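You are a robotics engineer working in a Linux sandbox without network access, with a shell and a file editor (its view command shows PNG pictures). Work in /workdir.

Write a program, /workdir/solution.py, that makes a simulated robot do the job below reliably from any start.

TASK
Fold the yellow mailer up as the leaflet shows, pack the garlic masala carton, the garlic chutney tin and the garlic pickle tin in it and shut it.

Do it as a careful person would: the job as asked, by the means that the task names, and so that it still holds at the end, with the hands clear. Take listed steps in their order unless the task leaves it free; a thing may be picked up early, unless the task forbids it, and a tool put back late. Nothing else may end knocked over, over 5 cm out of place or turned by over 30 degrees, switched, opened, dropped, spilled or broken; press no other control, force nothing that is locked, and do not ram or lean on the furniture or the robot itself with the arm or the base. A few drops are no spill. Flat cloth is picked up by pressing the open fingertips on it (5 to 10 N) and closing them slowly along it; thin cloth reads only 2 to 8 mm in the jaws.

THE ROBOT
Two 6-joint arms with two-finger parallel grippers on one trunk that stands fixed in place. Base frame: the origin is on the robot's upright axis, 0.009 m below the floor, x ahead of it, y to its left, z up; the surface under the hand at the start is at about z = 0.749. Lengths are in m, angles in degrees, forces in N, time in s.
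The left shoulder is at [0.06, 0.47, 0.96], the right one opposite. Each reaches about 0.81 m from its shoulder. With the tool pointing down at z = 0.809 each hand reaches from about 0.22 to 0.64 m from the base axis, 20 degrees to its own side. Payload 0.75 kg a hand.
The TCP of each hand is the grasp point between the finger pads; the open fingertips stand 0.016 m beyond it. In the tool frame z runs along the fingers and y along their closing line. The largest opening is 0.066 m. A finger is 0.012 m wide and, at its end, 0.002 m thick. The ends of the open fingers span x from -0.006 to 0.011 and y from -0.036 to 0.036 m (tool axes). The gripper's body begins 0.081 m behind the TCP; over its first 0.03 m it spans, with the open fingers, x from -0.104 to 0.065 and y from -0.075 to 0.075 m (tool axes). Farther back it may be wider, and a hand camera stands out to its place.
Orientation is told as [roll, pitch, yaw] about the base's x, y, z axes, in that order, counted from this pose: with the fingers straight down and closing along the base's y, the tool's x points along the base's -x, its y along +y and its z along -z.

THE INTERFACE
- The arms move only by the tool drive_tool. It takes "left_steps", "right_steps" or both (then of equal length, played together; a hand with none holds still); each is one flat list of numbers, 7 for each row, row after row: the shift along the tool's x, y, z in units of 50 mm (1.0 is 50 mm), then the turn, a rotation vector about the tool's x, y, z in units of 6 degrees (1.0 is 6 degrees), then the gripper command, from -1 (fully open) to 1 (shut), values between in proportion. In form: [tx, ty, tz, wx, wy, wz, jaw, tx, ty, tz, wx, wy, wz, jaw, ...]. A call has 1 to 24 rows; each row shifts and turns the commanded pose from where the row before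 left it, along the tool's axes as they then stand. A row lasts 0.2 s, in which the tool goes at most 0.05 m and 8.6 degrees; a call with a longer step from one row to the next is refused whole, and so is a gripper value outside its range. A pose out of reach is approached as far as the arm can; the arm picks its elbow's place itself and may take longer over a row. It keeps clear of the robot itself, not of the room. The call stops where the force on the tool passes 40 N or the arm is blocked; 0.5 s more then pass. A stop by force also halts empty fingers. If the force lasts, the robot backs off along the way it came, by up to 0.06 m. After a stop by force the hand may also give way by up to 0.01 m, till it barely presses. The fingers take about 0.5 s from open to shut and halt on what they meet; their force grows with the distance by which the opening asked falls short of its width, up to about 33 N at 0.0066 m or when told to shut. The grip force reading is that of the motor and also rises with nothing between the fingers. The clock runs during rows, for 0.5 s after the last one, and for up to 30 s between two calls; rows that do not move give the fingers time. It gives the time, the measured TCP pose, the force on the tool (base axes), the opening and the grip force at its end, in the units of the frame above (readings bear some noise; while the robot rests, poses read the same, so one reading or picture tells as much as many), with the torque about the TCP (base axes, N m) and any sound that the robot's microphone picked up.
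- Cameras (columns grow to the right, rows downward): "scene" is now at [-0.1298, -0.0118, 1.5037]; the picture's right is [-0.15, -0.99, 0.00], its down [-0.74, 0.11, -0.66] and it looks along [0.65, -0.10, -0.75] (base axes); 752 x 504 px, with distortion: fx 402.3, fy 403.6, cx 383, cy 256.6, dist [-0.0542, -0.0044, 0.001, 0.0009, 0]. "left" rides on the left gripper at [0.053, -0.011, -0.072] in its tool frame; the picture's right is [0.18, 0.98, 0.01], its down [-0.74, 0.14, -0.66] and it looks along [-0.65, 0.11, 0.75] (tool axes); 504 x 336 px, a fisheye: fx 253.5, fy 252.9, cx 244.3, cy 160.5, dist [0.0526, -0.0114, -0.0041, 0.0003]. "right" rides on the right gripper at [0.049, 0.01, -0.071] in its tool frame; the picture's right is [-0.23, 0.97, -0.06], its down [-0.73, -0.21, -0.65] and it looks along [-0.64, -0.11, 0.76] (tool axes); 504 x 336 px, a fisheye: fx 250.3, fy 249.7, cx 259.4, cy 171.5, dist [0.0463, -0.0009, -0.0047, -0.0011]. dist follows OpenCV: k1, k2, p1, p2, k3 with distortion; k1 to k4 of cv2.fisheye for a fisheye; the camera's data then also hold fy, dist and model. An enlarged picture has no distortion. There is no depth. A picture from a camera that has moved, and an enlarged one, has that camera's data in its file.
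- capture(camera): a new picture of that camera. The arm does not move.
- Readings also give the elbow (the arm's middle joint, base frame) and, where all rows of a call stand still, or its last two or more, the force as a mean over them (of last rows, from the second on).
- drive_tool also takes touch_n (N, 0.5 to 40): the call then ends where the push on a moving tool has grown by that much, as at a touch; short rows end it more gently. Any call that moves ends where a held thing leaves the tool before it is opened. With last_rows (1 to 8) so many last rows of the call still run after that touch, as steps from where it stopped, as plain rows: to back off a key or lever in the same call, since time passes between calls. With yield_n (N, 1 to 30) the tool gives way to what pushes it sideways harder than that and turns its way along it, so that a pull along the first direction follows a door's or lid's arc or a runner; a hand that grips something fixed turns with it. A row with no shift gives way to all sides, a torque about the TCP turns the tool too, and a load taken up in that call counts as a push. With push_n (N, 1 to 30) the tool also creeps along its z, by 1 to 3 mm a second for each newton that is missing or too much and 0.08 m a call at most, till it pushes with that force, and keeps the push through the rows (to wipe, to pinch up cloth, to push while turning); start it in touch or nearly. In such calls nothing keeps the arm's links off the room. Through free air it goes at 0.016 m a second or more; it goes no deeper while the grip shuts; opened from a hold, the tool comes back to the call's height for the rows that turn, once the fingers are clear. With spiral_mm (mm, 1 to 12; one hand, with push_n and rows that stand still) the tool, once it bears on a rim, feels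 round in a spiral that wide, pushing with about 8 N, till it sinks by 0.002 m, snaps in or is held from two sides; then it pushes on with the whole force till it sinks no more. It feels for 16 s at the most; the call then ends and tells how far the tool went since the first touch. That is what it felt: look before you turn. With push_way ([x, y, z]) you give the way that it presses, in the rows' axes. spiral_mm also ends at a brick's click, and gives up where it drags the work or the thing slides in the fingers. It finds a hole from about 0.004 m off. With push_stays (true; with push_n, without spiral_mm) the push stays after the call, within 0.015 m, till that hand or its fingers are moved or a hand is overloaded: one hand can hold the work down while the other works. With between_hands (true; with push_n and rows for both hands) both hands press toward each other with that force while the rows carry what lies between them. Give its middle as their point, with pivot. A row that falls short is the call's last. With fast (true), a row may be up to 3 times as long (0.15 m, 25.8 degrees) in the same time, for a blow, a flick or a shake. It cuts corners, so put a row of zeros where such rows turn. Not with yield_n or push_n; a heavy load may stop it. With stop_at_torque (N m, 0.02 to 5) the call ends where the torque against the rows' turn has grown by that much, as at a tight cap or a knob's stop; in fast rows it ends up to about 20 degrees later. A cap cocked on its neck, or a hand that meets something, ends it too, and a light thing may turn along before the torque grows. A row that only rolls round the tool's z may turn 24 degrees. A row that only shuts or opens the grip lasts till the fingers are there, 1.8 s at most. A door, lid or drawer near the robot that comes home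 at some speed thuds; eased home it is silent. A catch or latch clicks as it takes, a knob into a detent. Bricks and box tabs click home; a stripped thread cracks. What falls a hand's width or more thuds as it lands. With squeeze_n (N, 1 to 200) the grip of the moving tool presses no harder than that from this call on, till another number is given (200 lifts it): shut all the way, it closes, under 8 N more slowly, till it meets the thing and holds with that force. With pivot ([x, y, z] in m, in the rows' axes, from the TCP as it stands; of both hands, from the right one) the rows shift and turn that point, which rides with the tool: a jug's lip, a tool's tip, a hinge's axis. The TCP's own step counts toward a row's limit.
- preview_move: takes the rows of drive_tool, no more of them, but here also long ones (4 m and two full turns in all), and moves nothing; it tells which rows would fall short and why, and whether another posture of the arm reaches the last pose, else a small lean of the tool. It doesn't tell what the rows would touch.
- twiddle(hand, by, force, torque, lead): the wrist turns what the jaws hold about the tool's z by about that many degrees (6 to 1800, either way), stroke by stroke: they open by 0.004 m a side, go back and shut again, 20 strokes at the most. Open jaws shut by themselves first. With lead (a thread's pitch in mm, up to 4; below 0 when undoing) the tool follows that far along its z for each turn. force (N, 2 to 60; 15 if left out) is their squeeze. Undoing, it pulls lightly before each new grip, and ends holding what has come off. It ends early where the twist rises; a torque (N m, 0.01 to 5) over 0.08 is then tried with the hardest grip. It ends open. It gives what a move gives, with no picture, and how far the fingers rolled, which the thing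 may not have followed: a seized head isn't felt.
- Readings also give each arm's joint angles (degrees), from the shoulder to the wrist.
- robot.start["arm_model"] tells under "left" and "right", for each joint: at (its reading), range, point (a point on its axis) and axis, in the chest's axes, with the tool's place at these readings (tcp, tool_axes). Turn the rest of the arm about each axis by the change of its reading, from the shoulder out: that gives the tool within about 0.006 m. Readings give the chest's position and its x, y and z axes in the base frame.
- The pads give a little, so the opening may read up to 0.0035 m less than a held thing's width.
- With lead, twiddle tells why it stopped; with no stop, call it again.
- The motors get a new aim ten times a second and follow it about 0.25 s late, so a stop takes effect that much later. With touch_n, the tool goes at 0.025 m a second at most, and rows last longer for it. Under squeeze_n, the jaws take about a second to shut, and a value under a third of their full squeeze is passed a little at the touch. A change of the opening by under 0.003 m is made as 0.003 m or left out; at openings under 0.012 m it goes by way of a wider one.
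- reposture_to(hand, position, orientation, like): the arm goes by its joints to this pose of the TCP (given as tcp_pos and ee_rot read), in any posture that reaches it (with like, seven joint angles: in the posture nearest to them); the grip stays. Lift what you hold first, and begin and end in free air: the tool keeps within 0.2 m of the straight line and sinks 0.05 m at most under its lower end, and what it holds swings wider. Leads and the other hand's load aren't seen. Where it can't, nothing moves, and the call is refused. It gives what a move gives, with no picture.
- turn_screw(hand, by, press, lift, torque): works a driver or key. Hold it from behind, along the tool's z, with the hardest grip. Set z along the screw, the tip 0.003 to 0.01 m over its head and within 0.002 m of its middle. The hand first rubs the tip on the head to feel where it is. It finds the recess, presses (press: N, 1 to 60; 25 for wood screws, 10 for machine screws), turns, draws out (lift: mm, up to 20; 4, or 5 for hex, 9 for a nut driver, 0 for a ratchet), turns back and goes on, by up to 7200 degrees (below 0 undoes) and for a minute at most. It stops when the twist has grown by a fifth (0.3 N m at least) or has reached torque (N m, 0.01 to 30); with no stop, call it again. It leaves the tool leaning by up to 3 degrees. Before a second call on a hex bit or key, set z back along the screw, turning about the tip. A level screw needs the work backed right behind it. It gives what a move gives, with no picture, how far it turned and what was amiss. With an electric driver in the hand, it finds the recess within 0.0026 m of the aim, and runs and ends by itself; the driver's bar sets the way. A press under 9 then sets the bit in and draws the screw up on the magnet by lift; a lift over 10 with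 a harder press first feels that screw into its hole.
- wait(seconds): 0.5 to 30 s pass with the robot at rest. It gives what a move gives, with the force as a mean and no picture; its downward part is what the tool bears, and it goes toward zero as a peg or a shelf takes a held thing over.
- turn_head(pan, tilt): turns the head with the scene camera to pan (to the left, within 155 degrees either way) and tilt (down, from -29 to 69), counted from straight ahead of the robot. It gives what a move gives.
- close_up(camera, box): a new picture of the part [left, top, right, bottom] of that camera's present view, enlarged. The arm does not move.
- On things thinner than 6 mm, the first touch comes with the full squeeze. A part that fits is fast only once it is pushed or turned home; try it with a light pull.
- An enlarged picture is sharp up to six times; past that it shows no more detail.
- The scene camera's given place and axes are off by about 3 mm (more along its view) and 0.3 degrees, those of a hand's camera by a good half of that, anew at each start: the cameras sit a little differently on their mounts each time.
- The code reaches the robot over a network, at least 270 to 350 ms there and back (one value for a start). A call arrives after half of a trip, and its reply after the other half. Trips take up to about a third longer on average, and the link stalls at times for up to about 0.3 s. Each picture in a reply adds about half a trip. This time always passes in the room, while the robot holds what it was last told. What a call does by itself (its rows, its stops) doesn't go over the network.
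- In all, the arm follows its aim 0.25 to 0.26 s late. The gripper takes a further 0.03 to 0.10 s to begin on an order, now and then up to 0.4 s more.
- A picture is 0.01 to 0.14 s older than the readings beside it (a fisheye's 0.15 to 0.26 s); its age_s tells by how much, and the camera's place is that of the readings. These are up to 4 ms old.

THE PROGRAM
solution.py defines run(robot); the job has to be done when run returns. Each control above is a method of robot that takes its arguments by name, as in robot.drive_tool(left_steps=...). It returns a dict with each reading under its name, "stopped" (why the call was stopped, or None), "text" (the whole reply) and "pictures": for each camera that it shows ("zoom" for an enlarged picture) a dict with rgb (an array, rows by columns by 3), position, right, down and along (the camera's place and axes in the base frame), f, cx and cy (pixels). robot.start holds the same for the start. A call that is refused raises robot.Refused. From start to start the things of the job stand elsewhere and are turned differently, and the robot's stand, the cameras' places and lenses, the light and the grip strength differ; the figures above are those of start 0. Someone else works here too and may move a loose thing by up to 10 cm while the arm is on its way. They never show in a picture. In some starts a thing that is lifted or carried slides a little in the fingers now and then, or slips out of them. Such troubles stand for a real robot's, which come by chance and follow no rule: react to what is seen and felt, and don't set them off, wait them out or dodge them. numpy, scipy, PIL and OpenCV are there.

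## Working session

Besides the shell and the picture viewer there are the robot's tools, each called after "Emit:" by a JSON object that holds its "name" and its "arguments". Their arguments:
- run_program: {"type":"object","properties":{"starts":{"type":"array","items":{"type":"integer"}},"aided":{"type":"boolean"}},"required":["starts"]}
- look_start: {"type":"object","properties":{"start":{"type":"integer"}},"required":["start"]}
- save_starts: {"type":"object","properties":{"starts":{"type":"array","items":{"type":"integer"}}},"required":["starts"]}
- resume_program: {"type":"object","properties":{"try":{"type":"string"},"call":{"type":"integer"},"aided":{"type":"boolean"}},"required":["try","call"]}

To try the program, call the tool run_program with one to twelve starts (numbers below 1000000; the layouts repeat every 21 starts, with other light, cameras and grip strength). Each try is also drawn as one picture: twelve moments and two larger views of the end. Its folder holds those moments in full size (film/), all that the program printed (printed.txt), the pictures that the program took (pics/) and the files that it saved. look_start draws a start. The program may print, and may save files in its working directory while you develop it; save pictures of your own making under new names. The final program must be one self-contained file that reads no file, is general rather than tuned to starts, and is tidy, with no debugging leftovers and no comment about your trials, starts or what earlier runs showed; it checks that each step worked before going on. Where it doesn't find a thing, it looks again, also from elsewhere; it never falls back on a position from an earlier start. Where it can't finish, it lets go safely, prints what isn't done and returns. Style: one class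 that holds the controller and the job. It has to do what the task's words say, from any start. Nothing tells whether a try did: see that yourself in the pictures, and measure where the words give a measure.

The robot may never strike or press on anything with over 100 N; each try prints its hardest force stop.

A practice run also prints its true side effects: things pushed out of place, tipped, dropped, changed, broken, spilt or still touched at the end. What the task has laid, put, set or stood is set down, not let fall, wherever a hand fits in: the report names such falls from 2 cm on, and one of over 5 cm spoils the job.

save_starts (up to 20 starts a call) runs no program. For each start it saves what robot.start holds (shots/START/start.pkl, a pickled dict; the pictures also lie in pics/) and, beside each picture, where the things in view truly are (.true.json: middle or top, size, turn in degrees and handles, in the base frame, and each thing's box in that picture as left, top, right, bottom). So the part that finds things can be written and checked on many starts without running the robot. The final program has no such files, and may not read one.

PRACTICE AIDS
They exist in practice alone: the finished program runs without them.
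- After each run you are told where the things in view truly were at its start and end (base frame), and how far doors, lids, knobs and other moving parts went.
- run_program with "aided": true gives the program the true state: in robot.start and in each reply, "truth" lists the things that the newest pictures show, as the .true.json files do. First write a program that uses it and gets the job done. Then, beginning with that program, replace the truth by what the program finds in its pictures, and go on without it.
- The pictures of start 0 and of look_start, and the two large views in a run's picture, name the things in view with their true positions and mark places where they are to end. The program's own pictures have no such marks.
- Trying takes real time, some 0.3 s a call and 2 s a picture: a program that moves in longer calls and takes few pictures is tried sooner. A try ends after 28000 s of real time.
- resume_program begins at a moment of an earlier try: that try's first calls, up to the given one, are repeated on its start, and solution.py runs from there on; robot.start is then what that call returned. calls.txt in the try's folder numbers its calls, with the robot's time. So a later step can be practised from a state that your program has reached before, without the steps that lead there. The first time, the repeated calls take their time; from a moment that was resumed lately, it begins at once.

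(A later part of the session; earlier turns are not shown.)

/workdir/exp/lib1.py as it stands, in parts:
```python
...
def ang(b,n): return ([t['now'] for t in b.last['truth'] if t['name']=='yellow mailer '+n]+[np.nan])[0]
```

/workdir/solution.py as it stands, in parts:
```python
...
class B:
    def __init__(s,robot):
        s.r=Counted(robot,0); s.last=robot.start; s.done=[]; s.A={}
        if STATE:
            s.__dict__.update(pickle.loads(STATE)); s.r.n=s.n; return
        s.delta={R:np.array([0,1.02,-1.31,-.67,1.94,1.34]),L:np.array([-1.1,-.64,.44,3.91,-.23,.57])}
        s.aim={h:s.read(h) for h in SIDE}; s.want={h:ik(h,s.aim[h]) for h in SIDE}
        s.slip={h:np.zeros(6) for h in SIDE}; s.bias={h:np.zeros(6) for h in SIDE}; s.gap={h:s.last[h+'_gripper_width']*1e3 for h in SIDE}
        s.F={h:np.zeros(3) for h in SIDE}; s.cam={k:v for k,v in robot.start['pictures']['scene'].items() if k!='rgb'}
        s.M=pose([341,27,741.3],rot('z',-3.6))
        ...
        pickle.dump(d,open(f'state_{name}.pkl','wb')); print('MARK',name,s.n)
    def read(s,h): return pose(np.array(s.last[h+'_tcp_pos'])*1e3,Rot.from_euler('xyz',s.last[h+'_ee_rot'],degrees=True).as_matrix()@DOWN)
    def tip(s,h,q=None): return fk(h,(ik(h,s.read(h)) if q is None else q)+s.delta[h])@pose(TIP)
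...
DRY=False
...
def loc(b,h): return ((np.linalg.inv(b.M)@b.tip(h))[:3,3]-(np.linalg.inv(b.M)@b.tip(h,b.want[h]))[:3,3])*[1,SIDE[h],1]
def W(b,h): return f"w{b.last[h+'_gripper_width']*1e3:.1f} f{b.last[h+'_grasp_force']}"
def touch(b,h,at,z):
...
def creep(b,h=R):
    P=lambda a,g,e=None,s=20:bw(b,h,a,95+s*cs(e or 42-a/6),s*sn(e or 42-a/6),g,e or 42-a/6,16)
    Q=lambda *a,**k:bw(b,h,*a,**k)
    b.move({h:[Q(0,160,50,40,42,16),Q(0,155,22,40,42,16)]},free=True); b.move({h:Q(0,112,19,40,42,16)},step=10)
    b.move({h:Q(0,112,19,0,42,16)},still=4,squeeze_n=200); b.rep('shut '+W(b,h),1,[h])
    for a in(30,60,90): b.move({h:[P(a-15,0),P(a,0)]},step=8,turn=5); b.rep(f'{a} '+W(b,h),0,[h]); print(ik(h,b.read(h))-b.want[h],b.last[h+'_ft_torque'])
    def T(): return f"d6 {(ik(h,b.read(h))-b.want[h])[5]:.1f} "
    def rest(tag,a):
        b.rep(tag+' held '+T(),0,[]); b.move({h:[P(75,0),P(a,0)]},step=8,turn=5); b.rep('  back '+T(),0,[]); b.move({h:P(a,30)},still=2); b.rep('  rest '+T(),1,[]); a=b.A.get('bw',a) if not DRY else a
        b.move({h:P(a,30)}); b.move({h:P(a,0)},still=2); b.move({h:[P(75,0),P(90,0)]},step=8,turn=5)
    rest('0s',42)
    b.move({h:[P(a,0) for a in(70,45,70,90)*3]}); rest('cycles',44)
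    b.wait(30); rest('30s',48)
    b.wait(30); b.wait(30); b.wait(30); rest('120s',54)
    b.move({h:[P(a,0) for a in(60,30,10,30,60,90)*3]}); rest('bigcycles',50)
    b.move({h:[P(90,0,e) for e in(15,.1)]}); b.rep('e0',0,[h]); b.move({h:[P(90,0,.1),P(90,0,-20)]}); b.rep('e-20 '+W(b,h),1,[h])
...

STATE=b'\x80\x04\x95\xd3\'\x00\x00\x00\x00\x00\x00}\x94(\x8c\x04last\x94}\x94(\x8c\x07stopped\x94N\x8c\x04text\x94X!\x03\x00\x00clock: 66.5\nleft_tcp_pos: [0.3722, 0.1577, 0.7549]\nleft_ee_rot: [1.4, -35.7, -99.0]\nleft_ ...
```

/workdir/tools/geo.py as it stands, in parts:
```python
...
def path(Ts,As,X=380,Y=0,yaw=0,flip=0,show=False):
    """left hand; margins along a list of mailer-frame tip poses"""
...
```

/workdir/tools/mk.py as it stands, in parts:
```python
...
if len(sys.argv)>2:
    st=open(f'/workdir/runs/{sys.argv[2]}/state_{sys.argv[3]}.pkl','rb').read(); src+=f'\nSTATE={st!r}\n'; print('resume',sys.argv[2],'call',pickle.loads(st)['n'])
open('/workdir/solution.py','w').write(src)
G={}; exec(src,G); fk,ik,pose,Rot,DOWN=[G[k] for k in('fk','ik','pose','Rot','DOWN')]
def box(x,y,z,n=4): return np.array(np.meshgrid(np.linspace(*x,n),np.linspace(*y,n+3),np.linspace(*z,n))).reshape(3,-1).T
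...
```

View /workdir/v/a.png

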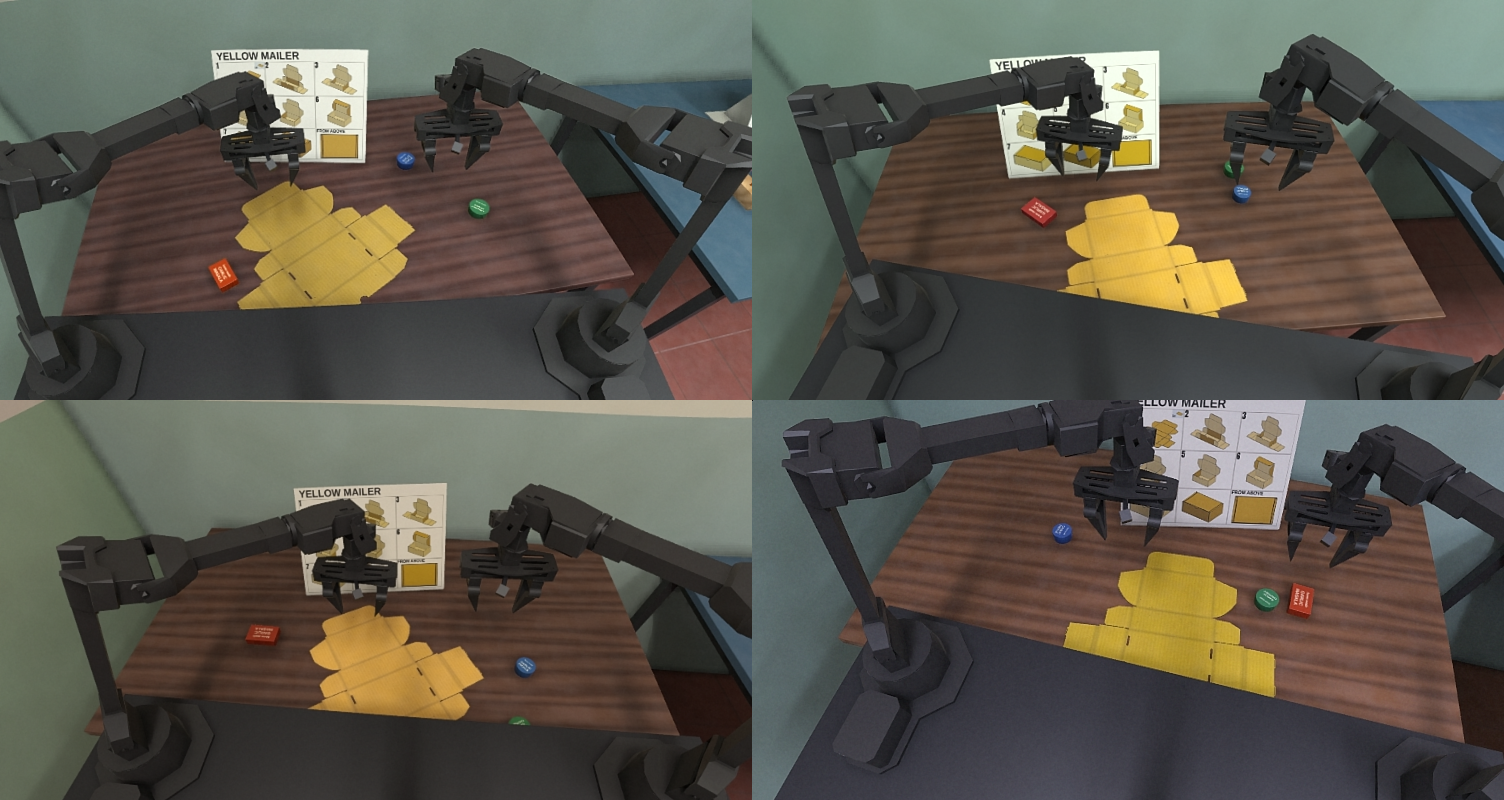

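```bash
cd /workdir && cat > exp/lib3.py <<'E'
import numpy as np, pickle, time
from scipy.spatial.transform import Rotation as Rot
np.set_printoptions(precision=1,suppress=True,linewidth=200)
SIDE={'left':1,'right':-1}; L,R='left','right'; OTHER={L:R,R:L}
DOWN=np.diag([-1.,1,-1]); UPPER=np.array([59.55,0,300]); FORE=300.; WRIST=199.7; TIP=np.array([2.5,0,16])
def cs(a): return np.cos(np.radians(a))
def sn(a): return np.sin(np.radians(a))
def rot(ax,a):
    c,s=cs(a),sn(a)
    return np.array({'x':[[1,0,0],[0,c,-s],[0,s,c]],'y':[[c,0,s],[0,1,0],[-s,0,c]],'z':[[c,-s,0],[s,c,0],[0,0,1]]}[ax])
def pose(p=(0,0,0),R=np.eye(3)):
    T=np.eye(4); T[:3,:3]=R; T[:3,3]=p; return T
inv=np.linalg.inv; norm=np.linalg.norm
def rv(R): return Rot.from_matrix(R).as_rotvec(degrees=True)
def wrap(a): return (a+180)%360-180
def fk(h,q):
    s=-SIDE[h]; R=rot('z',s*q[0])@rot('y',q[1]); p=np.array([60,470*SIDE[h],960])+R@UPPER
    R=R@rot('y',q[2]); p=p+R[:,2]*FORE
    R=R@rot('z',s*q[3])@rot('y',q[4])@rot('z',s*q[5]); return pose(p+R[:,2]*WRIST,R)
def ik(h,T,bend=1):
    s=-SIDE[h]; w=T[:3,3]-T[:3,2]*WRIST-[60,470*SIDE[h],960]
    a=np.degrees(np.arctan2(w[1],w[0])); r=np.hypot(w[0],w[1]); d=np.hypot(r,w[2]); l1=norm(UPPER); l2=FORE
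    b=np.degrees(np.arctan2(r,w[2])); u=b-np.degrees(np.arccos(np.clip((l1*l1+d*d-l2*l2)/(2*l1*d),-1,1))); f=b+np.degrees(np.arccos(np.clip((l2*l2+d*d-l1*l1)/(2*l2*d),-1,1)))
    q2=u-np.degrees(np.arctan2(UPPER[0],UPPER[2])); M=(rot('z',a)@rot('y',f)).T@T[:3,:3]; N=M*bend
    return np.array([s*a,q2,f-q2,s*np.degrees(np.arctan2(N[1,2],N[0,2])),bend*np.degrees(np.arccos(min(1,M[2,2]))),s*np.degrees(np.arctan2(N[2,1],-N[2,0]))])
KP=np.array([43,265,227,10,37,10.4])
def jac(h,q):
    f=lambda q:(fk(h,q)@[*TIP,1])[:3]; p=f(q)
    return np.array([f(q+d)-p for d in np.eye(6)*.01]).T/1e3/np.radians(.01)
def blend(A,B,t): return pose(A[:3,3]+(B[:3,3]-A[:3,3])*t,A[:3,:3]@Rot.from_rotvec(rv(A[:3,:3].T@B[:3,:3])*t,degrees=True).as_matrix())
def apart(A,B,step,turn): return max(norm((A-B)[:3,3])/step,norm(rv(A[:3,:3].T@B[:3,:3]))/turn)
HINGE=dict(b=(None,61.5,0),f=(None,61.5,180),l=('b',124.8,0),k=('l',244.8,0),be=('b',95,90),fe=('f',95,90),w=('l',87,90),o=(None,98.1,90),t=('o',161.3,90),i=('t',168.1,90))
def frame(n,A):
    if n is None: return np.eye(4)
    p,d,az=HINGE[n]; Z=pose(R=rot('z',az))@pose([d,0,0]); return frame(p,A)@Z@pose(R=rot('y',-A.get(n,0)))@inv(Z)
def hand(p,tilt=0,az=90,spin=0): return pose(p,rot('z',az-90)@rot('x',-tilt)@rot('z',spin)@DOWN)
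NAMES={'back wall':'b','front wall':'f','lid':'l','tuck flap':'k','back ear':'be','front ear':'fe','lid wing':'w','outer wall':'o','wall top':'t','inner wall':'i'}
class Counted:
    def __init__(s,r,n): s.r=r; s.n=n; s.start=r.start; s.Refused=r.Refused
    def __getattr__(s,k):
        def f(**kw):
            o=getattr(s.r,k)(**kw); s.n+=1; return o
        return f
STATE=None; DRY=False
OFF={R:[0,2,-1.8],L:[0,0,1.0]}
class B:
    def __init__(s,robot):
        s.r=Counted(robot,0); s.last=robot.start; s.done=[]; s.ang={h:dict.fromkeys(HINGE,0.) for h in SIDE}
        s.__dict__.update(pickle.loads(STATE)); s.r.n=s.n
    def mark(s,name):
        s.done.append(name); s.n=s.r.n; d={k:v for k,v in s.__dict__.items() if k!='r'}; d['last']={k:v for k,v in s.last.items() if k not in('pictures','arm_model')}
        pickle.dump(d,open(f'state_{name}.pkl','wb')); print('MARK',name,s.n)
    def bend(s,h): return 1 if s.want[h][4]>0 else -1
    def read(s,h): return pose(np.array(s.last[h+'_tcp_pos'])*1e3,Rot.from_euler('xyz',s.last[h+'_ee_rot'],degrees=True).as_matrix()@DOWN)
    def joints(s,h): return ik(h,s.read(h),1 if s.last[h+'_joint angles'][4]>0 else -1) if len(s.last[h+'_joint angles'])==6 else ik(h,s.read(h),1 if s.last[h+'_joint angles'][5]>0 else -1)
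    def tip(s,h,q=None): return fk(h,(s.joints(h) if q is None else q)+s.delta[h])@pose(TIP)
    def at(s,h,T,gap=0,F=(0,0,0),M=None):
        M=s.M if M is None else M; S=np.diag([1,SIDE[h],1,1])
        return pose(OFF[h])@M@S@T@S,gap,(M@S)[:3,:3]@F
    def local(s,h,q=None):
        S=np.diag([1,SIDE[h],1,1]); return S@inv(pose(OFF[h])@s.M)@s.tip(h,q)@S
    def err(s,h): return (s.local(h)-s.local(h,s.want[h]))[:3,3]
    def by(s,h,d=(0,0,0),back=0,gap=None): return s.at(h,pose(d)@s.local(h,s.want[h])@pose([0,0,-back]),s.gap[h] if gap is None else gap)
    def solve(s,h,T,bend=None): return ik(h,T@pose(-TIP),bend or s.bend(h))-s.delta[h]
    def move(s,way,step=25,turn=6,**kw):
        way={h:(w if isinstance(w,list) else [w]) for h,w in way.items()}; plan=[]
        now={h:(s.tip(h,s.want[h]),s.gap[h],s.F[h]) for h in way}
        for k in range(max(map(len,way.values()))):
            tg={h:w[min(k,len(w)-1)] for h,w in way.items()}
            n=int(np.ceil(max(max(apart(now[h][0],T,step,turn),norm(F-now[h][2])/2,.1) for h,(T,g,F) in tg.items())))
            for t in np.arange(1,n+1)/n:
                plan.append({h:(s.solve(h,blend(now[h][0],T,t)),now[h][1]+(g-now[h][1])*t,now[h][2]+(F-now[h][2])*t) for h,(T,g,F) in tg.items()})
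            now=tg
        return s.play(plan,**kw)
    def swing(s,goals):
        """joint-space transit; goals: hand -> list of (q, gap)"""
        P={}
        for h,way in goals.items():
            q=s.want[h]; P[h]=[]
            for g,gap in way:
                via=[g]
                if q[4]*g[4]<0:
                    m=(q+g)/2; m[3]=0; via=[np.r_[m[:4],22*np.sign(k[4]),m[5]] for k in(q,g)]+[g]
                for v in via:
                    u=np.linspace(q,v,9); n=int(np.ceil(max(8*max(apart(fk(h,a),fk(h,b),42,7.8) for a,b in zip(u,u[1:])),abs(v-q).max()/14,.1)))
                    P[h]+=[(k,gap,np.zeros(3)) for k in np.linspace(q,v,n+1)[1:]]; q=v
        return s.play([{h:p[min(i,len(p)-1)] for h,p in P.items()} for i in range(max(map(len,P.values())))])
    def play(s,plan,still=0,free=False,**kw):
        rows={h:[] for h in plan[0]}; s.plan=plan
        for P in plan:
            A={}
            for h,(q,s.gap[h],s.F[h]) in P.items():
                s.slip[h]=np.clip(s.slip[h]+(q-s.want[h])/.08,-1,1); s.want[h]=q
                load=sn(q[1]+11)+.5*sn(q[1]+q[2]); half=np.array([.15,.2+.5*load,.37,.22,.2,.18]); mid=np.array([0,half[1]-.38,-.05,0,.15,0])
                A[h]=fk(h,q-mid-s.bias[h]+half*s.slip[h]+np.degrees(jac(h,q).T@s.F[h]/KP))
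            m=int(np.ceil(max(max(apart(A[h],s.aim[h],48,8.4),.1) for h in A)))
            for h in A:
                for j in range(m):
                    N=blend(s.aim[h],A[h],1/(m-j)); D=inv(s.aim[h])@N; s.aim[h]=N
                    rows[h].append([*(D[:3,3]/50),*(rv(D[:3,:3])/6),1-s.gap[h]/33])
        for h in rows: rows[h]+=[[0]*6+rows[h][-1][6:]]*still
        for i in range(0,len(rows[h]),24):
            s.last=r=s.r.drive_tool(**{h+'_steps':[float(x) for row in rows[h][i:i+24] for x in row] for h in rows},**kw)
            extra=[l[:170] for l in r['text'].split('\n') if l and not l.startswith(('left_','right_','clock','chest','head','stops so')) and 'joints allow' not in l]
            if extra and s.__dict__.get('said',-9)<s.r.n-3: print('  !',extra)
            if extra: s.said=s.r.n
            if r['stopped'] or 'out of reach' in r['text']:
                for h in rows: s.aim[h]=s.read(h); s.want[h]=s.joints(h); s.F[h]=np.zeros(3)
                return False
        for h in rows:
            d=s.joints(h)-s.want[h]
            if abs(d).max()>12: print('  !joints',h,s.last[h+'_joint angles'],s.want[h]); raise SystemExit
            if free: s.bias[h]+=.7*d
        return True
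    def wait(s,t): s.last=s.r.wait(seconds=t)
    def note(s,r):
        o=''
        for t in sorted(r.get('truth',[]),key=lambda t:t['name']):
            if t['name']=='yellow mailer': o+=f" M{(inv(s.M)@[*np.array(t['centre'])*1e3,1])[:3].round().astype(int)} y{t['yaw']+90-rv(s.M[:3,:3])[2]:.0f}"+(f" t{t['tilt']}" if t['tilt'] else '')
            elif 'now' in t:
                w=t['name'].split()[2:]; hs=[w.pop(0)] if w[0] in SIDE else list(SIDE); k=NAMES[' '.join(w)]
                if abs(t['now']-s.__dict__.setdefault('told',{}).get(t['name'],0))>1.9: o+=f" {hs[0][0].upper() if len(hs)==1 else ''}{k}{t['now']:.0f}"; s.told[t['name']]=t['now']
                for h in hs: s.ang[h][k]=t['now']
        return o
    def rep(s,tag,pic=False,hands=SIDE):
        r=s.last
        if pic:
            c=s.cam
            d=(s.M@[20,0,60,1])[:3]/1e3-c['position']; u=c['cx']+c['f']*(d@c['right'])/(d@c['along']); v=c['cy']+c['f']*(d@c['down'])/(d@c['along'])
            r=s.r.close_up(camera='scene',box=[int(u-126),int(v-84),int(u+126),int(v+84)]) if pic==1 else s.r.capture(camera=pic)
        o=f"{tag} #{s.r.n}"+''.join(f" {h[0]}{s.err(h).round().astype(int)} w{s.last[h+'_gripper_width']*1e3:.1f}" for h in hands)
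        print(' '.join((o+s.note(r)).split()).replace('[ ','['))
    def sync(b):
        r=b.r.capture(camera='scene'); b.T={t['name']:t for t in r['truth']}; o=b.note(r)
        if o: print('sync',' '.join(o.split()))
        t=b.T.get('yellow mailer')
        if t: b.M=pose([*np.array(t['centre'][:2])*1e3,741.3],rot('z',t['yaw']+90))
    def set(b,h,**A):
        for k,v in A.items():
            for g in (SIDE if k in 'bflk' else [h]): b.ang[g][k]=v
    # ---- primitives
    def home(b,h,bend=1): return np.array([7,-4,100,0,70*bend,0.])*[SIDE[h]*0+1,1,1,1,1,1]
    def go(b,goals):
        """hand -> (target, bend): by way of the hand's own side"""
        way={}
        for h,(tg,bend) in goals.items():
            q=b.solve(h,tg[0],bend); q0=b.want[h]; m=(q+q0)/2
            if abs(q-q0)[3:].max()<50: way[h]=[(q,tg[1])]; continue
            arm=[8,0,92]
            way[h]=[(np.r_[arm,q0[3:]],tg[1]),(np.r_[arm,q[3:]],tg[1]),(q,tg[1])]
        b.swing(way)
    def rest(b,h,z,F=(0,0,0),M=None): return b.at(h,hand([0,148,z],38,spin=-90),60,F,M)
    def hold(b,hands,N=6):
        b.go({h:(b.at(h,hand([0,175,70],38,spin=-90),60),1) for h in hands})
        b.move({h:b.rest(h,30) for h in hands},free=True); b.move({h:b.rest(h,11) for h in hands},free=True); b.move({h:[b.rest(h,4.5),b.rest(h,4.5,(0,0,-N))] for h in hands},step=3)
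    def unhold(b,hands): b.move({h:[b.by(h,(0,0,12)),b.by(h,(0,30,65))] for h in hands},step=15)
    def drag(b,goal,keep):
        b.hold(SIDE,4); M0=b.M; T0={h:b.local(h) for h in SIDE}; aim=goal; extra={h:np.zeros(3) for h in SIDE}
        b.move({h:[b.rest(h,4.5,(0,0,-4),blend(M0,goal,t)) for t in np.linspace(0,1,5)[1:]] for h in SIDE},step=10,turn=3); b.M=goal; b.rep('dragged',0)
        b.unhold([OTHER[keep]]); b.move({keep:b.at(keep,pose(b.err(keep)*[1,1,0])@b.local(keep,b.want[keep]),60,(0,0,-7))}); b.sync()
    def lift(b,h,x,y,r,top=60,N=2.7):
        at=lambda a,du,dz,N=0:b.at(h,hand([x,y+r*cs(a)+du,r*sn(a)+dz],7),0,(0,-N,0))
        b.go({h:(at(0,25,70),1)}); b.move({h:at(0,7,20)},free=True); b.move({h:at(0,6,5)},free=True); b.move({h:at(0,6,-3.5)},step=3); z0=-3.5+b.err(h)[2]
        b.move({h:[at(0,2,z0-1.5,N),at(0,2,z0+4,N)]},step=1)
        b.move({h:[at(a,2,z0,N*np.interp(a,(0,20,60),(1,1,.6))) for a in np.linspace(0,top,6)[1:]]},step=3); b.rep(f'lift z0 {z0:.1f}',0,[h])
        b.move({h:[at(top/2,4,0),at(top/2,25,5),at(top/2,35,50)]},step=12)
    def pinch(b,h,panel,xy,az,bend,spin=0,gap=40,back=55,**A):
        b.grip=b.__dict__.get('grip',{}); b.grip[h]=(panel,hand([*xy,0],90,az,spin)); b.cmd=b.__dict__.get('cmd',{}); b.cmd[h]={**b.ang[h],**A}
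        T=frame(panel,b.cmd[h])@b.grip[h][1]; at=lambda d,z=0,g=gap:b.at(h,pose([0,0,z])@T@pose([0,0,-d]),g)
        b.go({h:(at(back+15,15),bend)}); b.move({h:at(back)},free=True); b.move({h:at(0)},step=14); b.move({h:at(0,0,0)},still=3,squeeze_n=200); b.set(h,**b.cmd[h])
    def turn(b,h,*keys,step=8,turn=5,**kw):
        panel,G=b.grip[h]
        for K in keys:
            A=b.cmd[h]; way=[]
            n=int(np.ceil(max(abs(K[k]-A[k]) for k in K)/turn+.01)); As=[{**A,**{k:A[k]+(K[k]-A[k])*t for k in K}} for t in np.arange(1,n+1)/n]
            b.dryang=(h,As); b.move({h:[b.at(h,frame(panel,a)@G) for a in As]},step=step*1.5,turn=8,**kw); b.dryang=None; b.cmd[h]=As[-1]; b.set(h,**K)
    def release(b,h,gap=30,back=60):
        b.move({h:b.by(h,gap=gap)},still=1); b.move({h:b.by(h,(0,0,8),back)},step=15); del b.grip[h]
def run(robot):
    b=B(robot)
    try:
        for f in STEPS:
            if f.__name__ not in b.done: f(b); b.mark(f.__name__)
    except SystemExit: pass
def spot(h,x,y,yaw): return pose([x,y*SIDE[h],741.3],rot('z',yaw*SIDE[h]))
E
cat > tools/mk3.py <<'E'
"""mk3.py exp/eN.py run mark: builds solution.py (lib3 + experiment + saved state) and dry-runs it with clearance checks."""
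import sys,pickle,json,numpy as np,cv2
src=open('/workdir/exp/lib3.py').read()+open(sys.argv[1]).read()
st=open(f'/workdir/runs/{sys.argv[2]}/state_{sys.argv[3]}.pkl','rb').read(); src+=f'\nSTATE={st!r}\n'; print('resume',sys.argv[2],'call',pickle.loads(st)['n'])
open('/workdir/solution.py','w').write(src)
G={}; exec(src,G); globals().update({k:G[k] for k in 'fk pose Rot DOWN SIDE frame inv B'.split()})
def box(x,y,z,d=14): return np.array(np.meshgrid(*[np.linspace(a,b,int((b-a)/d)+2) for a,b in(x,y,z)])).reshape(3,-1).T
PARTS=dict(rail=box((-22,26),(-75,75),(-105,-74)),cam=box((40,62),(-20,20),(-83,-61)),d405=box((-108,-60),(-23,23),(-130,-88)),motor=box((-32,32),(-32,32),(-225,-110),22))
def fingers(g):
    o=[]
    for d in np.linspace(12,72,9):
        for x in(-3-d*.38,2,8+d*.24):
            for y in(d*.09,min(1.5+d*.46,28)): o+=[[x,g/2+y,16-d],[x,-g/2-y,16-d]]
    return np.array(o)
r=lambda a,b,c,d:[(a,c),(b,c),(b,d),(a,d)]
ear=[(65.8,95),(65.8,147.5),(69.5,151),(106,151),(119,127),(121.5,95)]
OUT=dict(b=r(61.5,124.8,-5,95),f=r(-124,-61.5,-5,95),l=r(124.8,244.8,-5,87),k=r(244.8,300,-5,82),be=ear,fe=[(-x,y) for x,y in ear],w=[(127,87),(131,100),(150,122),(176.5,140),(217,140),(237.5,87)],o=r(-61.5,61.5,98,161.3),i=r(-56,56,168,229))
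def sd(P,poly):
    p=np.array(poly,float); e=np.roll(p,-1,0)-p; n=e[:,::-1]*[1,-1]/np.linalg.norm(e,axis=1)[:,None]; n*=np.sign(((p-p.mean(0))*n).sum(1))[:,None]
    return np.maximum((P[:,:2]@n.T-(p*n).sum(1)).max(1),abs(P[:,2])-1.5).min()
class Fake:
    Refused=RuntimeError; start={}; t=0; seen=None
    def reply(s):
        b=s.b; o=dict(clock=s.t,text='',stopped=None,truth=[])
        for h in SIDE:
            T=fk(h,b.want[h]); o[h+'_tcp_pos']=T[:3,3]/1e3; o[h+'_ee_rot']=Rot.from_matrix(T[:3,:3]@DOWN).as_euler('xyz',degrees=True); o[h+'_gripper_width']=b.gap[h]/1e3; o[h+'_ft_force']=o[h+'_ft_torque']=[0,0,0]; o[h+'_grasp_force']=0; o[h+'_joint angles']=b.want[h]
        return o
    def drive_tool(s,**kw):
        b=s.b; s.t+=.9+.2*max(len(v) for k,v in kw.items() if 'steps' in k)/7
        if s.seen is b.plan: return s.reply()
        s.seen=b.plan; W={}
        def w(k,v,lim):
            if v<lim: W[k]=min(W.get(k,1e9),round(float(v)))
        for i,row in enumerate(b.plan):
            P={}
            for h in SIDE:
                q,g=row[h][:2] if h in row else (b.want[h],b.gap[h]); T=fk(h,q+b.delta[h]); parts={k:p@T[:3,:3].T+T[:3,3] for k,p in {**PARTS,'fing':fingers(g)}.items()}; P[h]=p=np.vstack(list(parts.values())); n=h[0]+' '
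                if h in row:
                    w(n+'j2',70-q[1],5); w(n+'j3',q[2],25); w(n+'j5',min(126-q[4],q[4]+105),6); w(n+'roll',175-max(abs(q[3]),abs(q[5])),8)
                    if abs(q[3])>1: w(n+'sing',abs(q[4]),15)
                    w(n+'deck',np.maximum(p[:,0]-178,p[:,2]-833).min(),12)
                elif not getattr(b,'dryang',None): continue
                for k,p in parts.items():
                    if k!='fing': w(n+k+' table',p[:,2].min()-740,6)
                    w(n+'leaflet',600+(p[:,2]-740)[p[:,0].argmax()]*.3-p[:,0].max(),0)
                    pm=np.c_[p,np.ones(len(p))]@inv(b.M).T
                    for side in SIDE:
                        A=dict(b.ang[side]); d=getattr(b,'dryang',None)
                        if d: A.update({k:v for k,v in d[1][min(len(d[1])-1,round((i+1)/len(b.plan)*len(d[1])-.5))].items() if side==d[0] or k in 'bflk'})
                        for name,poly in OUT.items():
                            w(f'{n}{k}-{side[0] if name not in "bflk" else ""}{name}',sd((pm*[1,SIDE[side],1,1])@inv(frame(name,A)).T,poly),-1.2 if k=='fing' else 5)
            w('hands',np.linalg.norm(P['left'][::2,None]-P['right'][::2],axis=2).min(),30)
        W={k:v for k,v in W.items() if 'fing' not in k or not getattr(b,'grip',{}).get({'l':'left','r':'right'}[k[0]])}
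        if W: print('<'+', '.join(f'{k} {v}' for k,v in W.items())+'>',end=' ')
        return s.reply()
    def wait(s,seconds): s.t+=seconds; return s.reply()
    def capture(s,**k): return s.reply()
    close_up=capture
f=Fake(); init=B.__init__
def ini(s,r): init(s,r); f.b=s
B.__init__=ini; B.rep=lambda s,tag,*a,**k:print(tag,end=' | '); B.mark=lambda s,n:print('MARK',n); G['DRY']=True
G['run'](f); print('time',round(f.t))
E
cat > exp/e11.py <<'E'
def prep(b): pass
def over(b,h,w,top=141):
    e=w+'e'
    b.turn(h,{w:70,e:20}); b.rep('70',0,[h]); b.turn(h,{w:110,e:0}); b.rep('110',0,[h]); b.turn(h,{w:top,e:-16}); b.rep('top',1,[h]); b.wait(20); b.rep('held',0,[h])
    b.turn(h,{w:84,e:5}); b.release(h); b.rep('free',1,[]); b.sync()
def back0(b,h=R):
    b.drag(spot(h,315,40,5),OTHER[h]); b.lift(h,88,95,56); b.set(h,be=30); b.sync()
def back(b,h=R):
    b.pinch(h,'be',(103,120),60,-1,be=47); b.unhold([OTHER[h]]); b.rep('pinched',1,[h]); over(b,h,'b')
def front0(b,h=R):
    b.drag(spot(h,395,80,-24),OTHER[h]); b.lift(h,-88,95,56); b.set(h,fe=30); b.sync()
def front(b,h=R):
    b.pinch(h,'fe',(-103,120),132,1,fe=54); b.unhold([OTHER[h]]); b.rep('pinched',1,[h]); over(b,h,'f')
def mid(b): b.drag(spot(L,320,0,0),L)
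def bear(b,h):
    b.pinch(h,'be',(101,128),56,-1); b.rep('pinched',0,[h]); a=b.ang[h]['b']; b.turn(h,dict(be=30,b=a),dict(be=60,b=75)); b.rep('60',0); b.turn(h,dict(be=132)); b.rep('top',1); b.wait(15); b.turn(h,dict(be=80,b=77)); b.release(h,back=30); b.move({h:b.by(h,(-10,40,50))}); b.sync()
def fear(b,h):
    b.pinch(h,'fe',(-101,125),180,1,back=40); b.rep('pinched',0,[h]); b.turn(h,dict(fe=136)); b.rep('top',1); b.wait(15); b.turn(h,dict(fe=82)); b.release(h,back=50); b.sync()
def ears_r(b): bear(b,R); fear(b,R)
def ears_l(b): b.hold([R]); b.unhold([L]); b.sync(); bear(b,L); fear(b,L); b.rep('end',1)
STEPS=[prep,back0,back,front0,front,mid,ears_r,ears_l]
E
export OMP_NUM_THREADS=1; time python tools/mk3.py exp/e11.py 018_start3 prep
```

```text
resume 018_start3 call 27
dragged | lift z0 -3.5 | MARK back0
<r roll 8> Traceback (most recent call last):
  File "/workdir/tools/mk3.py", line 62, in <module>
    G['run'](f); print('time',round(f.t))
    ~~~~~~~~^^^
  File "<string>", line 183, in run
  File "<string>", line 194, in back
  File "<string>", line 170, in pinch
TypeError: B.set() got multiple values for argument 'b'

real	0m3.118s
user	0m2.573s
sys	0m0.346s
```

```bash
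cd /workdir && sed -i 's/def set(b,h,\*\*A)/def set(b,h,\/,**A)/; s/def pinch(b,h,panel,xy,az,bend,spin/def pinch(b,h,panel,xy,az,bend,\/,spin/' exp/lib3.py && export OMP_NUM_THREADS=1; time python tools/mk3.py exp/e11.py 018_start3 prep
```

```text
resume 018_start3 call 27
dragged | lift z0 -3.5 | MARK back0
<r roll 8> pinched | 70 | 110 | top | held | free | MARK back
<r d405-rw -1, l sing 11> dragged | <l sing 11> lift z0 -3.5 | MARK front0
<l sing 9> pinched | 70 | 110 | top | held | free | MARK front
<l sing 9> <l sing 9> <l sing 10> <l sing 10> <l sing 12, r fing-rfe -1, r cam-rfe 5, r rail-rfe 3, r fing-f -1> dragged | MARK mid
pinched | 60 | top | pinched | top | MARK ears_r
pinched | 60 | top | pinched | top | end | MARK ears_l
time 424
real	0m17.701s
user	0m16.467s
sys	0m1.153s
```

```bash
cd /workdir && python - <<'E'
s=open('exp/lib3.py').read()
s=s.replace("hand([0,148,z],38,spin=-90)","hand([0,151,z],27,spin=-90)").replace("hand([0,175,70],38,spin=-90)","hand([0,185,80],27,spin=-90)").replace("arm=[8,0,92]","arm=[8,12,98]").replace("b.rest(h,4.5","b.rest(h,4")
s=s.replace("def release(b,h,gap=30,back=60):","def release(b,h,gap=30,back=60,then=(0,40,50)):").replace("b.move({h:b.by(h,(0,0,8),back)},step=15); del b.grip[h]","b.move({h:b.by(h,(0,0,8),back)},step=15); del b.grip[h]; b.move({h:b.by(h,then)})")
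open('exp/lib3.py','w').write(s)
s=open('exp/e11.py').read()
s=s.replace("b.release(h,back=30); b.move({h:b.by(h,(-10,40,50))})","b.release(h,back=30,then=(-10,40,50))")
open('exp/e11.py','w').write(s)
E
export OMP_NUM_THREADS=1; python tools/mk3.py exp/e11.py 018_start3 prep
```

```text
resume 018_start3 call 27
dragged | lift z0 -3.5 | MARK back0
<r roll 8> pinched | 70 | 110 | top | held | free | MARK back
<r d405-rw -1, l sing 13> dragged | <l sing 13> lift z0 -3.5 | MARK front0
<l sing 13> pinched | 70 | 110 | top | held | free | MARK front
<l sing 14> <l sing 13> <l sing 13, r fing-rfe -1, r cam-rfe 4, r fing-f -1> dragged | MARK mid
pinched | 60 | top | pinched | top | MARK ears_r
pinched | 60 | top | pinched | top | end | MARK ears_l
time 411
```

Emit:
{"name": "resume_program", "arguments": {"try": "018_start3", "call": 27, "aided": true}}

```text
start 3: the program ran to its end; ended at 321 s after 97 calls; force stops 0; side effects: parcel left roll is still touched; parcel left inner is still touched; picture: runs/031_start3/film.png
truly, at the start (base frame, m): yellow mailer middle [0.341, 0.027, 0.741], turned -94.0 degrees; garlic masala carton middle [0.335, 0.349, 0.75], turned -116.0 degrees; yellow mailer inside top [0.345, 0.027, 0.743], turned -94.0 degrees; garlic chutney tin middle [0.393, -0.288, 0.749], turned -113.0 degrees; garlic pickle tin middle [0.505, -0.345, 0.751], turned 167.0 degrees; yellow mailer left outer wall middle [0.35, 0.157, 0.741], turned to 0.0 degrees (shut 90.0, open 0.0); yellow mailer left wall top middle [0.353, 0.192, 0.741], turned to 0.0 degrees (shut 90.0, open 0.0); yellow mailer left front ear middle [0.258, 0.156, 0.741], turned to -0.0 degrees (shut 90.0, open 0.0); yellow mailer right inner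 wall middle [0.328, -0.171, 0.741], turned to 0.0 degrees (shut 90.0, open 0.0); yellow mailer right wall top middle [0.33, -0.137, 0.741], turned to 0.0 degrees (shut 90.0, open 0.0); yellow mailer front wall middle [0.249, 0.034, 0.741], turned to 0.0 degrees (shut 90.0, open 0.0); yellow mailer left back ear middle [0.441, 0.143, 0.741], turned to 0.0 degrees (shut 90.0, open 0.0); yellow mailer right outer wall middle [0.332, -0.102, 0.741], turned to 0.0 degrees (shut 90.0, open 0.0); yellow mailer left inner wall middle [0.355, 0.226, 0.741], turned to 0.0 degrees (shut 90.0, open 0.0); yellow mailer back wall middle [0.434, 0.021, 0.741], turned to -0.0 degrees (shut 90.0, open 0.0); yellow mailer right front ear middle [0.241, -0.089, 0.741], turned to -0.0 degrees (shut 90.0, open 0.0)
truly, at the end (base frame, m): yellow mailer middle [0.34, -0.012, 0.741], turned -87.0 degrees; garlic masala carton middle [0.335, 0.349, 0.75], turned -116.0 degrees; yellow mailer inside top [0.344, -0.012, 0.743], turned -87.0 degrees; garlic chutney tin middle [0.399, -0.447, 0.749], turned -112.0 degrees; garlic pickle tin middle [0.505, -0.345, 0.751], turned 167.0 degrees; yellow mailer left wall top middle [0.332, 0.152, 0.741], turned to -0.1 degrees (shut 90.0, open 0.0); yellow mailer left inner wall middle [0.33, 0.187, 0.741], turned to 0.1 degrees (shut 90.0, open 0.0); yellow mailer left outer wall middle [0.334, 0.118, 0.741], turned to -0.0 degrees (shut 90.0, open 0.0); yellow mailer left front ear middle [0.262, 0.107, 0.77], turned to -1.1 degrees (shut 90.0, open 0.0); yellow mailer right front ear middle [0.273, -0.138, 0.769], turned to -2.9 degrees (shut 90.0, open 0.0); yellow mailer right wall top middle [0.348, -0.177, 0.741], turned to 0.1 degrees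 (shut 90.0, open 0.0); yellow mailer right outer wall middle [0.346, -0.142, 0.741], turned to -0.0 degrees (shut 90.0, open 0.0); yellow mailer left back ear middle [0.426, 0.115, 0.741], turned to 0.0 degrees (shut 90.0, open 0.0); yellow mailer right inner wall middle [0.35, -0.211, 0.742], turned to 0.1 degrees (shut 90.0, open 0.0); yellow mailer right back ear middle [0.438, -0.13, 0.742], turned to 1.1 degrees (shut 90.0, open 0.0); yellow mailer front wall middle [0.268, -0.016, 0.771], turned to 69.8 degrees (shut 90.0, open 0.0)
truly, parts that move: yellow mailer left outer wall turns from 90 (shut) to 0 (open) degrees: 0 at the start, 0 to 0.3 on the way, -0 at the end; yellow mailer left wall top turns from 90 (shut) to 0 (open) degrees: 0 at the start, -0.1 to 0.3 on the way, -0.1 at the end; yellow mailer left front ear turns from 90 (shut) to 0 (open) degrees: -0 at the start, -6.8 to -0 on the way, -1.1 at the end; yellow mailer right inner wall turns from 90 (shut) to 0 (open) degrees: 0 at the start, 0 to 0.1 on the way, 0.1 at the end; yellow mailer right wall top turns from 90 (shut) to 0 (open) degrees: 0 at the start, -0.1 to 0.2 on the way, 0.1 at the end; yellow mailer front wall turns from 90 (shut) to 0 (open) degrees: 0 at the start, 0 to 139.5 on the way, 69.8 at the end; yellow mailer left back ear turns from 90 (shut) to 0 (open) degrees: 0 at the start, 0 to 0 on the way, 0 at the end; yellow mailer right outer wall turns from 90 (shut) to 0 (open) degrees: 0 at the start, 0 to 1.8 on the way, -0 at the end
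dragged #32 l[5 4 0] w59.8 r[1 -3 1] w60.1 M[32 14 0] y6
sync M[31 14 0] y6
lift z0 0.6 #42 r[-4 -6 0] w1.0 M[-1 1 0] y0
sync M[-1 1 0] y0
MARK back0 44
pinched #52 r[-2 0 -2] w0.0 M[0 1 0] y0
70 #53 r[-2 1 0] w0.0 M[0 1 0] y0
110 #54 r[-4 0 -1] w0.0 M[0 1 0] y0
top #56 r[-3 0 0] w0.0 M[0 1 0] y0
held #57 r[-2 0 0] w0.0 M[0 1 0] y0
free #62 M[0 1 0] y0
sync M[0 1 0] y0
MARK back 63
dragged #69 l[15 3 -1] w60.3 r[-4 -7 -1] w59.5 M[-1 15 0] y-6
sync M[-3 12 0] y-6
lift z0 -1.6 #79 r[1 0 2] w0.0 M[0 0 0] y0 Rfe59
sync M[0 0 0] y0 Rfe27
MARK front0 81
pinched #88 r[7 1 6] w2.1 M[10 5 0] y2 Rfe51
70 #89 r[-2 1 4] w3.4 M[11 9 0] y0 f58 Rfe15
110 #90 r[7 2 7] w2.1 M[11 9 2] y0 t1 f105 Rfe-2
top #92 r[3 2 4] w1.8 M[5 7 0] y-2 f139 Lfe-4 Rfe-12
held #93 r[3 2 4] w1.8 M[5 7 0] y-2 Lfe-7
free #98 M[5 7 0] y-2 f83 Lfe-1 Rfe4
sync M[5 7 0] y-2
MARK front 99
dragged #105 l[1 -1 0] w60.1 r[7 3 1] w59.5 M[22 -13 0] y3 f80 Rfe-3
sync M[ 20 -12 0] y3 f77
MARK mid 108
  ! ['right hand out of reach, approached as far as the arm can: row 4 (row 4: joint 5 at its end (1 is at the shoulder); short by 0.005 m and 2.0 degrees)']
pinched #115 r[0 0 0] w26.8 M[0 0 0] y-0
60 #117 l[0 0 0] w60.1 r[-5 -3 -22] w0.0 M[0 0 0] y-0
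top #119 l[0 0 0] w60.1 r[-4 1 -22] w0.0 M[0 0 0] y-0 f75
  !joints right [62.7, 13.7, 0.0, 129.9, 96.2, -34.0, -56.9] [ 60.7   9.6 127.8 107.1 -32.6 -70.3]
```

```bash
cd /workdir
sed -n 28,50p runs/031_start3/calls.txt | cut -c1-150; ls runs/031_start3/pics/*.png | tr '\n' ' '; python - <<'E'
import pickle,numpy as np
np.set_printoptions(precision=2,suppress=True)
for m in('back0','back','front0','front'):
    d=pickle.load(open(f'runs/031_start3/state_{m}.pkl','rb')); print(m,d['bias'])
print(pickle.load(open(f'runs/018_start3/state_prep.pkl','rb'))['bias'])
E
```

```text
28 45.8 s drive_tool
29 47.4 s drive_tool
30 48.5 s drive_tool
31 50.4 s drive_tool
32 52.9 s drive_tool
33 55.2 s drive_tool
34 56.5 s drive_tool
35 56.9 s capture
36 62.8 s drive_tool
37 64.8 s drive_tool
38 66.3 s drive_tool
39 67.3 s drive_tool
40 68.8 s drive_tool
41 71.9 s drive_tool
42 76.6 s drive_tool
43 79.3 s drive_tool
44 79.7 s capture
45 85.7 s drive_tool
46 91.4 s drive_tool
47 92.9 s drive_tool
48 94.2 s drive_tool
49 95.9 s drive_tool
50 97.7 s drive_tool
runs/031_start3/pics/035_scene.png runs/031_start3/pics/045_scene.png runs/031_start3/pics/057_scene.png runs/031_start3/pics/068_zoom.png runs/031_start3/pics/073_zoom.png runs/031_start3/pics/081_zoom.png runs/031_start3/pics/082_scene.png runs/031_start3/pics/093_scene.png runs/031_start3/pics/104_scene.png runs/031_start3/pics/112_zoom.png runs/031_start3/pics/117_zoom.png runs/031_start3/pics/124_zoom.png runs/031_start3/pics/125_scene.png runs/031_start3/pics/135_scene.png runs/031_start3/pics/148_zoom.png back0 {'left': array([ 0.22, -0.06, -0.11,  0.15,  0.06, -0.14]), 'right': array([ 0.26, -0.07, -0.2 ,  0.64, -0.06, -0.17])}
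back {'left': array([ 0.22, -0.06, -0.11,  0.15,  0.06, -0.14]), 'right': array([ 0.15,  0.18, -0.44,  0.56, -0.43, -0.03])}
front0 {'left': array([ 0.03, -0.19, -0.16, -0.36,  0.3 ,  0.36]), 'right': array([ 0.07, -0.29,  0.  ,  0.86,  0.27, -0.55])}
front {'left': array([ 0.03, -0.19, -0.16, -0.36,  0.3 ,  0.36]), 'right': array([ 0.4 , -0.38, -0.12,  0.62, -0.25, -0.08])}
{'left': array([ 0.1 ,  0.08, -0.32,  0.26,  0.14, -0.07]), 'right': array([ 0.15, -0.04,  0.08,  0.14,  0.01, -0.11])}
```

```bash
cd /workdir && cat > /tmp/g6.py <<'E'
import sys,itertools as it; sys.path.insert(0,'tools')
from geo import *
for X,Y,yaw in((395,80,-24),(395,40,-24),(395,-80,24),(395,-40,24)):
    print(X,Y,yaw,pinch('be',(103,120),60,0,[{'b':142,'be':-16},{'b':80,'be':5}],X=X,Y=Y,yaw=yaw,flip=1))
for X,Y,yaw in((320,0,0),(335,0,0),(350,0,0)):
    print(X,Y,yaw,pinch('fe',(-103,120),132,0,[{'b':83,'f':142,'fe':-16},{'b':83,'f':80,'fe':5}],X=X,Y=Y,yaw=yaw,flip=0))
for X in(320,335,350):
    print(pinch('be',(101,128),56,0,[{'b':83,'be':0},{'b':75,'be':60},{'b':75,'be':132}],X=X,flip=1,show=X==335))
import json
for n in range(20):
    m=[t for t in json.load(open(f'shots/{n}/pics/000_scene.true.json'))['things'] if t['name']=='yellow mailer'][0]; c=np.array(m['centre'])*1e3; a=m['yaw']+90
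    print(n,c[:2].round(),round(a),[{k:v for k,v in pinch('be',(103,120),60,0,[{'be':47},{'be':48}],n=1,X=c[0],Y=c[1]*s,yaw=a*s,flip=1).items() if v<9} for s in(1,-1)])
E
python /tmp/g6.py
```

```text
395 80 -24 {'j2': 10, 'j3': 43, 'j5': 24, 'sing': 53, 'roll': 54, 'table': 7, 'deck': 99, 'lid': 38}
395 40 -24 {'j2': 7, 'j3': 38, 'j5': 25, 'sing': 51, 'roll': 56, 'table': 7, 'deck': 99, 'lid': 38}
395 -80 24 {'j2': 32, 'j3': 95, 'j5': 67, 'sing': 26, 'roll': 99, 'table': 7, 'deck': 35, 'lid': 38}
395 -40 24 {'j2': 34, 'j3': 99, 'j5': 62, 'sing': 31, 'roll': 99, 'table': 7, 'deck': 35, 'lid': 38}
320 0 0 {'j2': 32, 'j3': 95, 'j5': 68, 'sing': 26, 'roll': 49, 'table': 16, 'deck': -7, 'lid': 28}
335 0 0 {'j2': 31, 'j3': 92, 'j5': 67, 'sing': 26, 'roll': 54, 'table': 16, 'deck': 5, 'lid': 28}
350 0 0 {'j2': 30, 'j3': 89, 'j5': 66, 'sing': 26, 'roll': 58, 'table': 16, 'deck': 17, 'lid': 28}
{'j2': 12, 'j3': 37, 'j5': 14, 'sing': 8, 'roll': 34, 'table': 29, 'deck': 53, 'lid': 25}
{'b': 83, 'be': 0} [ 25.  39. 109. -94. -52.  48.] {}
{'b': 81, 'be': 15} [ 29.  34. 119. -75. -42.  44.] {}
{'b': 79, 'be': 30} [ 36.  29. 125. -50. -32.  37.] {}
{'b': 77, 'be': 45} [ 45.  27. 127. -16. -21.  22.] {'sing': 11}
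{'b': 75, 'be': 60} [ 53.  26. 123.  43. -16. -20.] {'sing': 6}
{'b': 75, 'be': 78} [ 62.  29. 114.  99. -29. -58.] {}
{'b': 75, 'be': 96} [ 66.  36. 100. 122. -48. -67.] {}
{'b': 75, 'be': 114} [ 67.  46.  80. 134. -68. -68.] {}
{'b': 75, 'be': 132} [ 66.  60.  54. 141. -91. -69.] {'j2': 10, 'j5': 14}
{'j2': 10, 'j3': 34, 'j5': 14, 'sing': 6, 'roll': 34, 'table': 29, 'deck': 59, 'lid': 25}
{'j2': 9, 'j3': 31, 'j5': 14, 'sing': 5, 'roll': 35, 'table': 29, 'deck': 74, 'lid': 25}
0 [ 385. -125.] -14 [{'j2': -14, 'j3': -9, 'j5': 4, 'roll': 7}, {}]
1 [330. -29.] 2 [{'roll': -2}, {'roll': 4}]
2 [255.  16.] 5 [{}, {'roll': 5}]
3 [341.  27.] -4 [{'j2': 7, 'roll': 1}, {'roll': -2}]
4 [305. 143.] 11 [{}, {'j2': -14, 'j3': -9}]
5 [ 316. -103.] -18 [{'j2': -14, 'j3': -9, 'j5': 3, 'roll': 6}, {}]
6 [349.  83.] 8 [{}, {'j2': -15, 'j3': -9, 'j5': 7}]
7 [293.  86.] -2 [{}, {'roll': -5}]
8 [343.  28.] 26 [{}, {'j2': -14, 'j3': -9, 'j5': -6, 'roll': -3}]
9 [346. 134.] 21 [{}, {'j2': -14, 'j3': -9, 'j5': 1, 'roll': 5}]
10 [289.  17.] 5 [{}, {'roll': 2}]
11 [335.  18.] 36 [{}, {'j2': -14, 'j3': -9, 'j5': -11, 'roll': -1}]
12 [ 270. -108.] 10 [{'roll': -2}, {}]
13 [239.  29.] 22 [{}, {'j2': -2, 'roll': -4}]
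14 [278.  23.] 31 [{}, {'j2': -14, 'j3': -9, 'j5': -7, 'roll': -4}]
15 [335.  34.] -13 [{'j2': -5, 'j5': 5, 'roll': -3}, {'roll': 2}]
16 [307.  73.] 17 [{}, {'j2': -15, 'j3': -9, 'j5': 2, 'roll': 5}]
17 [250.  -4.] 18 [{}, {'j2': 7, 'roll': 3}]
18 [290. -37.] 15 [{}, {'j2': 6, 'roll': 5}]
19 [337.  -9.] -4 [{'j2': 4, 'roll': -3}, {'roll': 3}]
```

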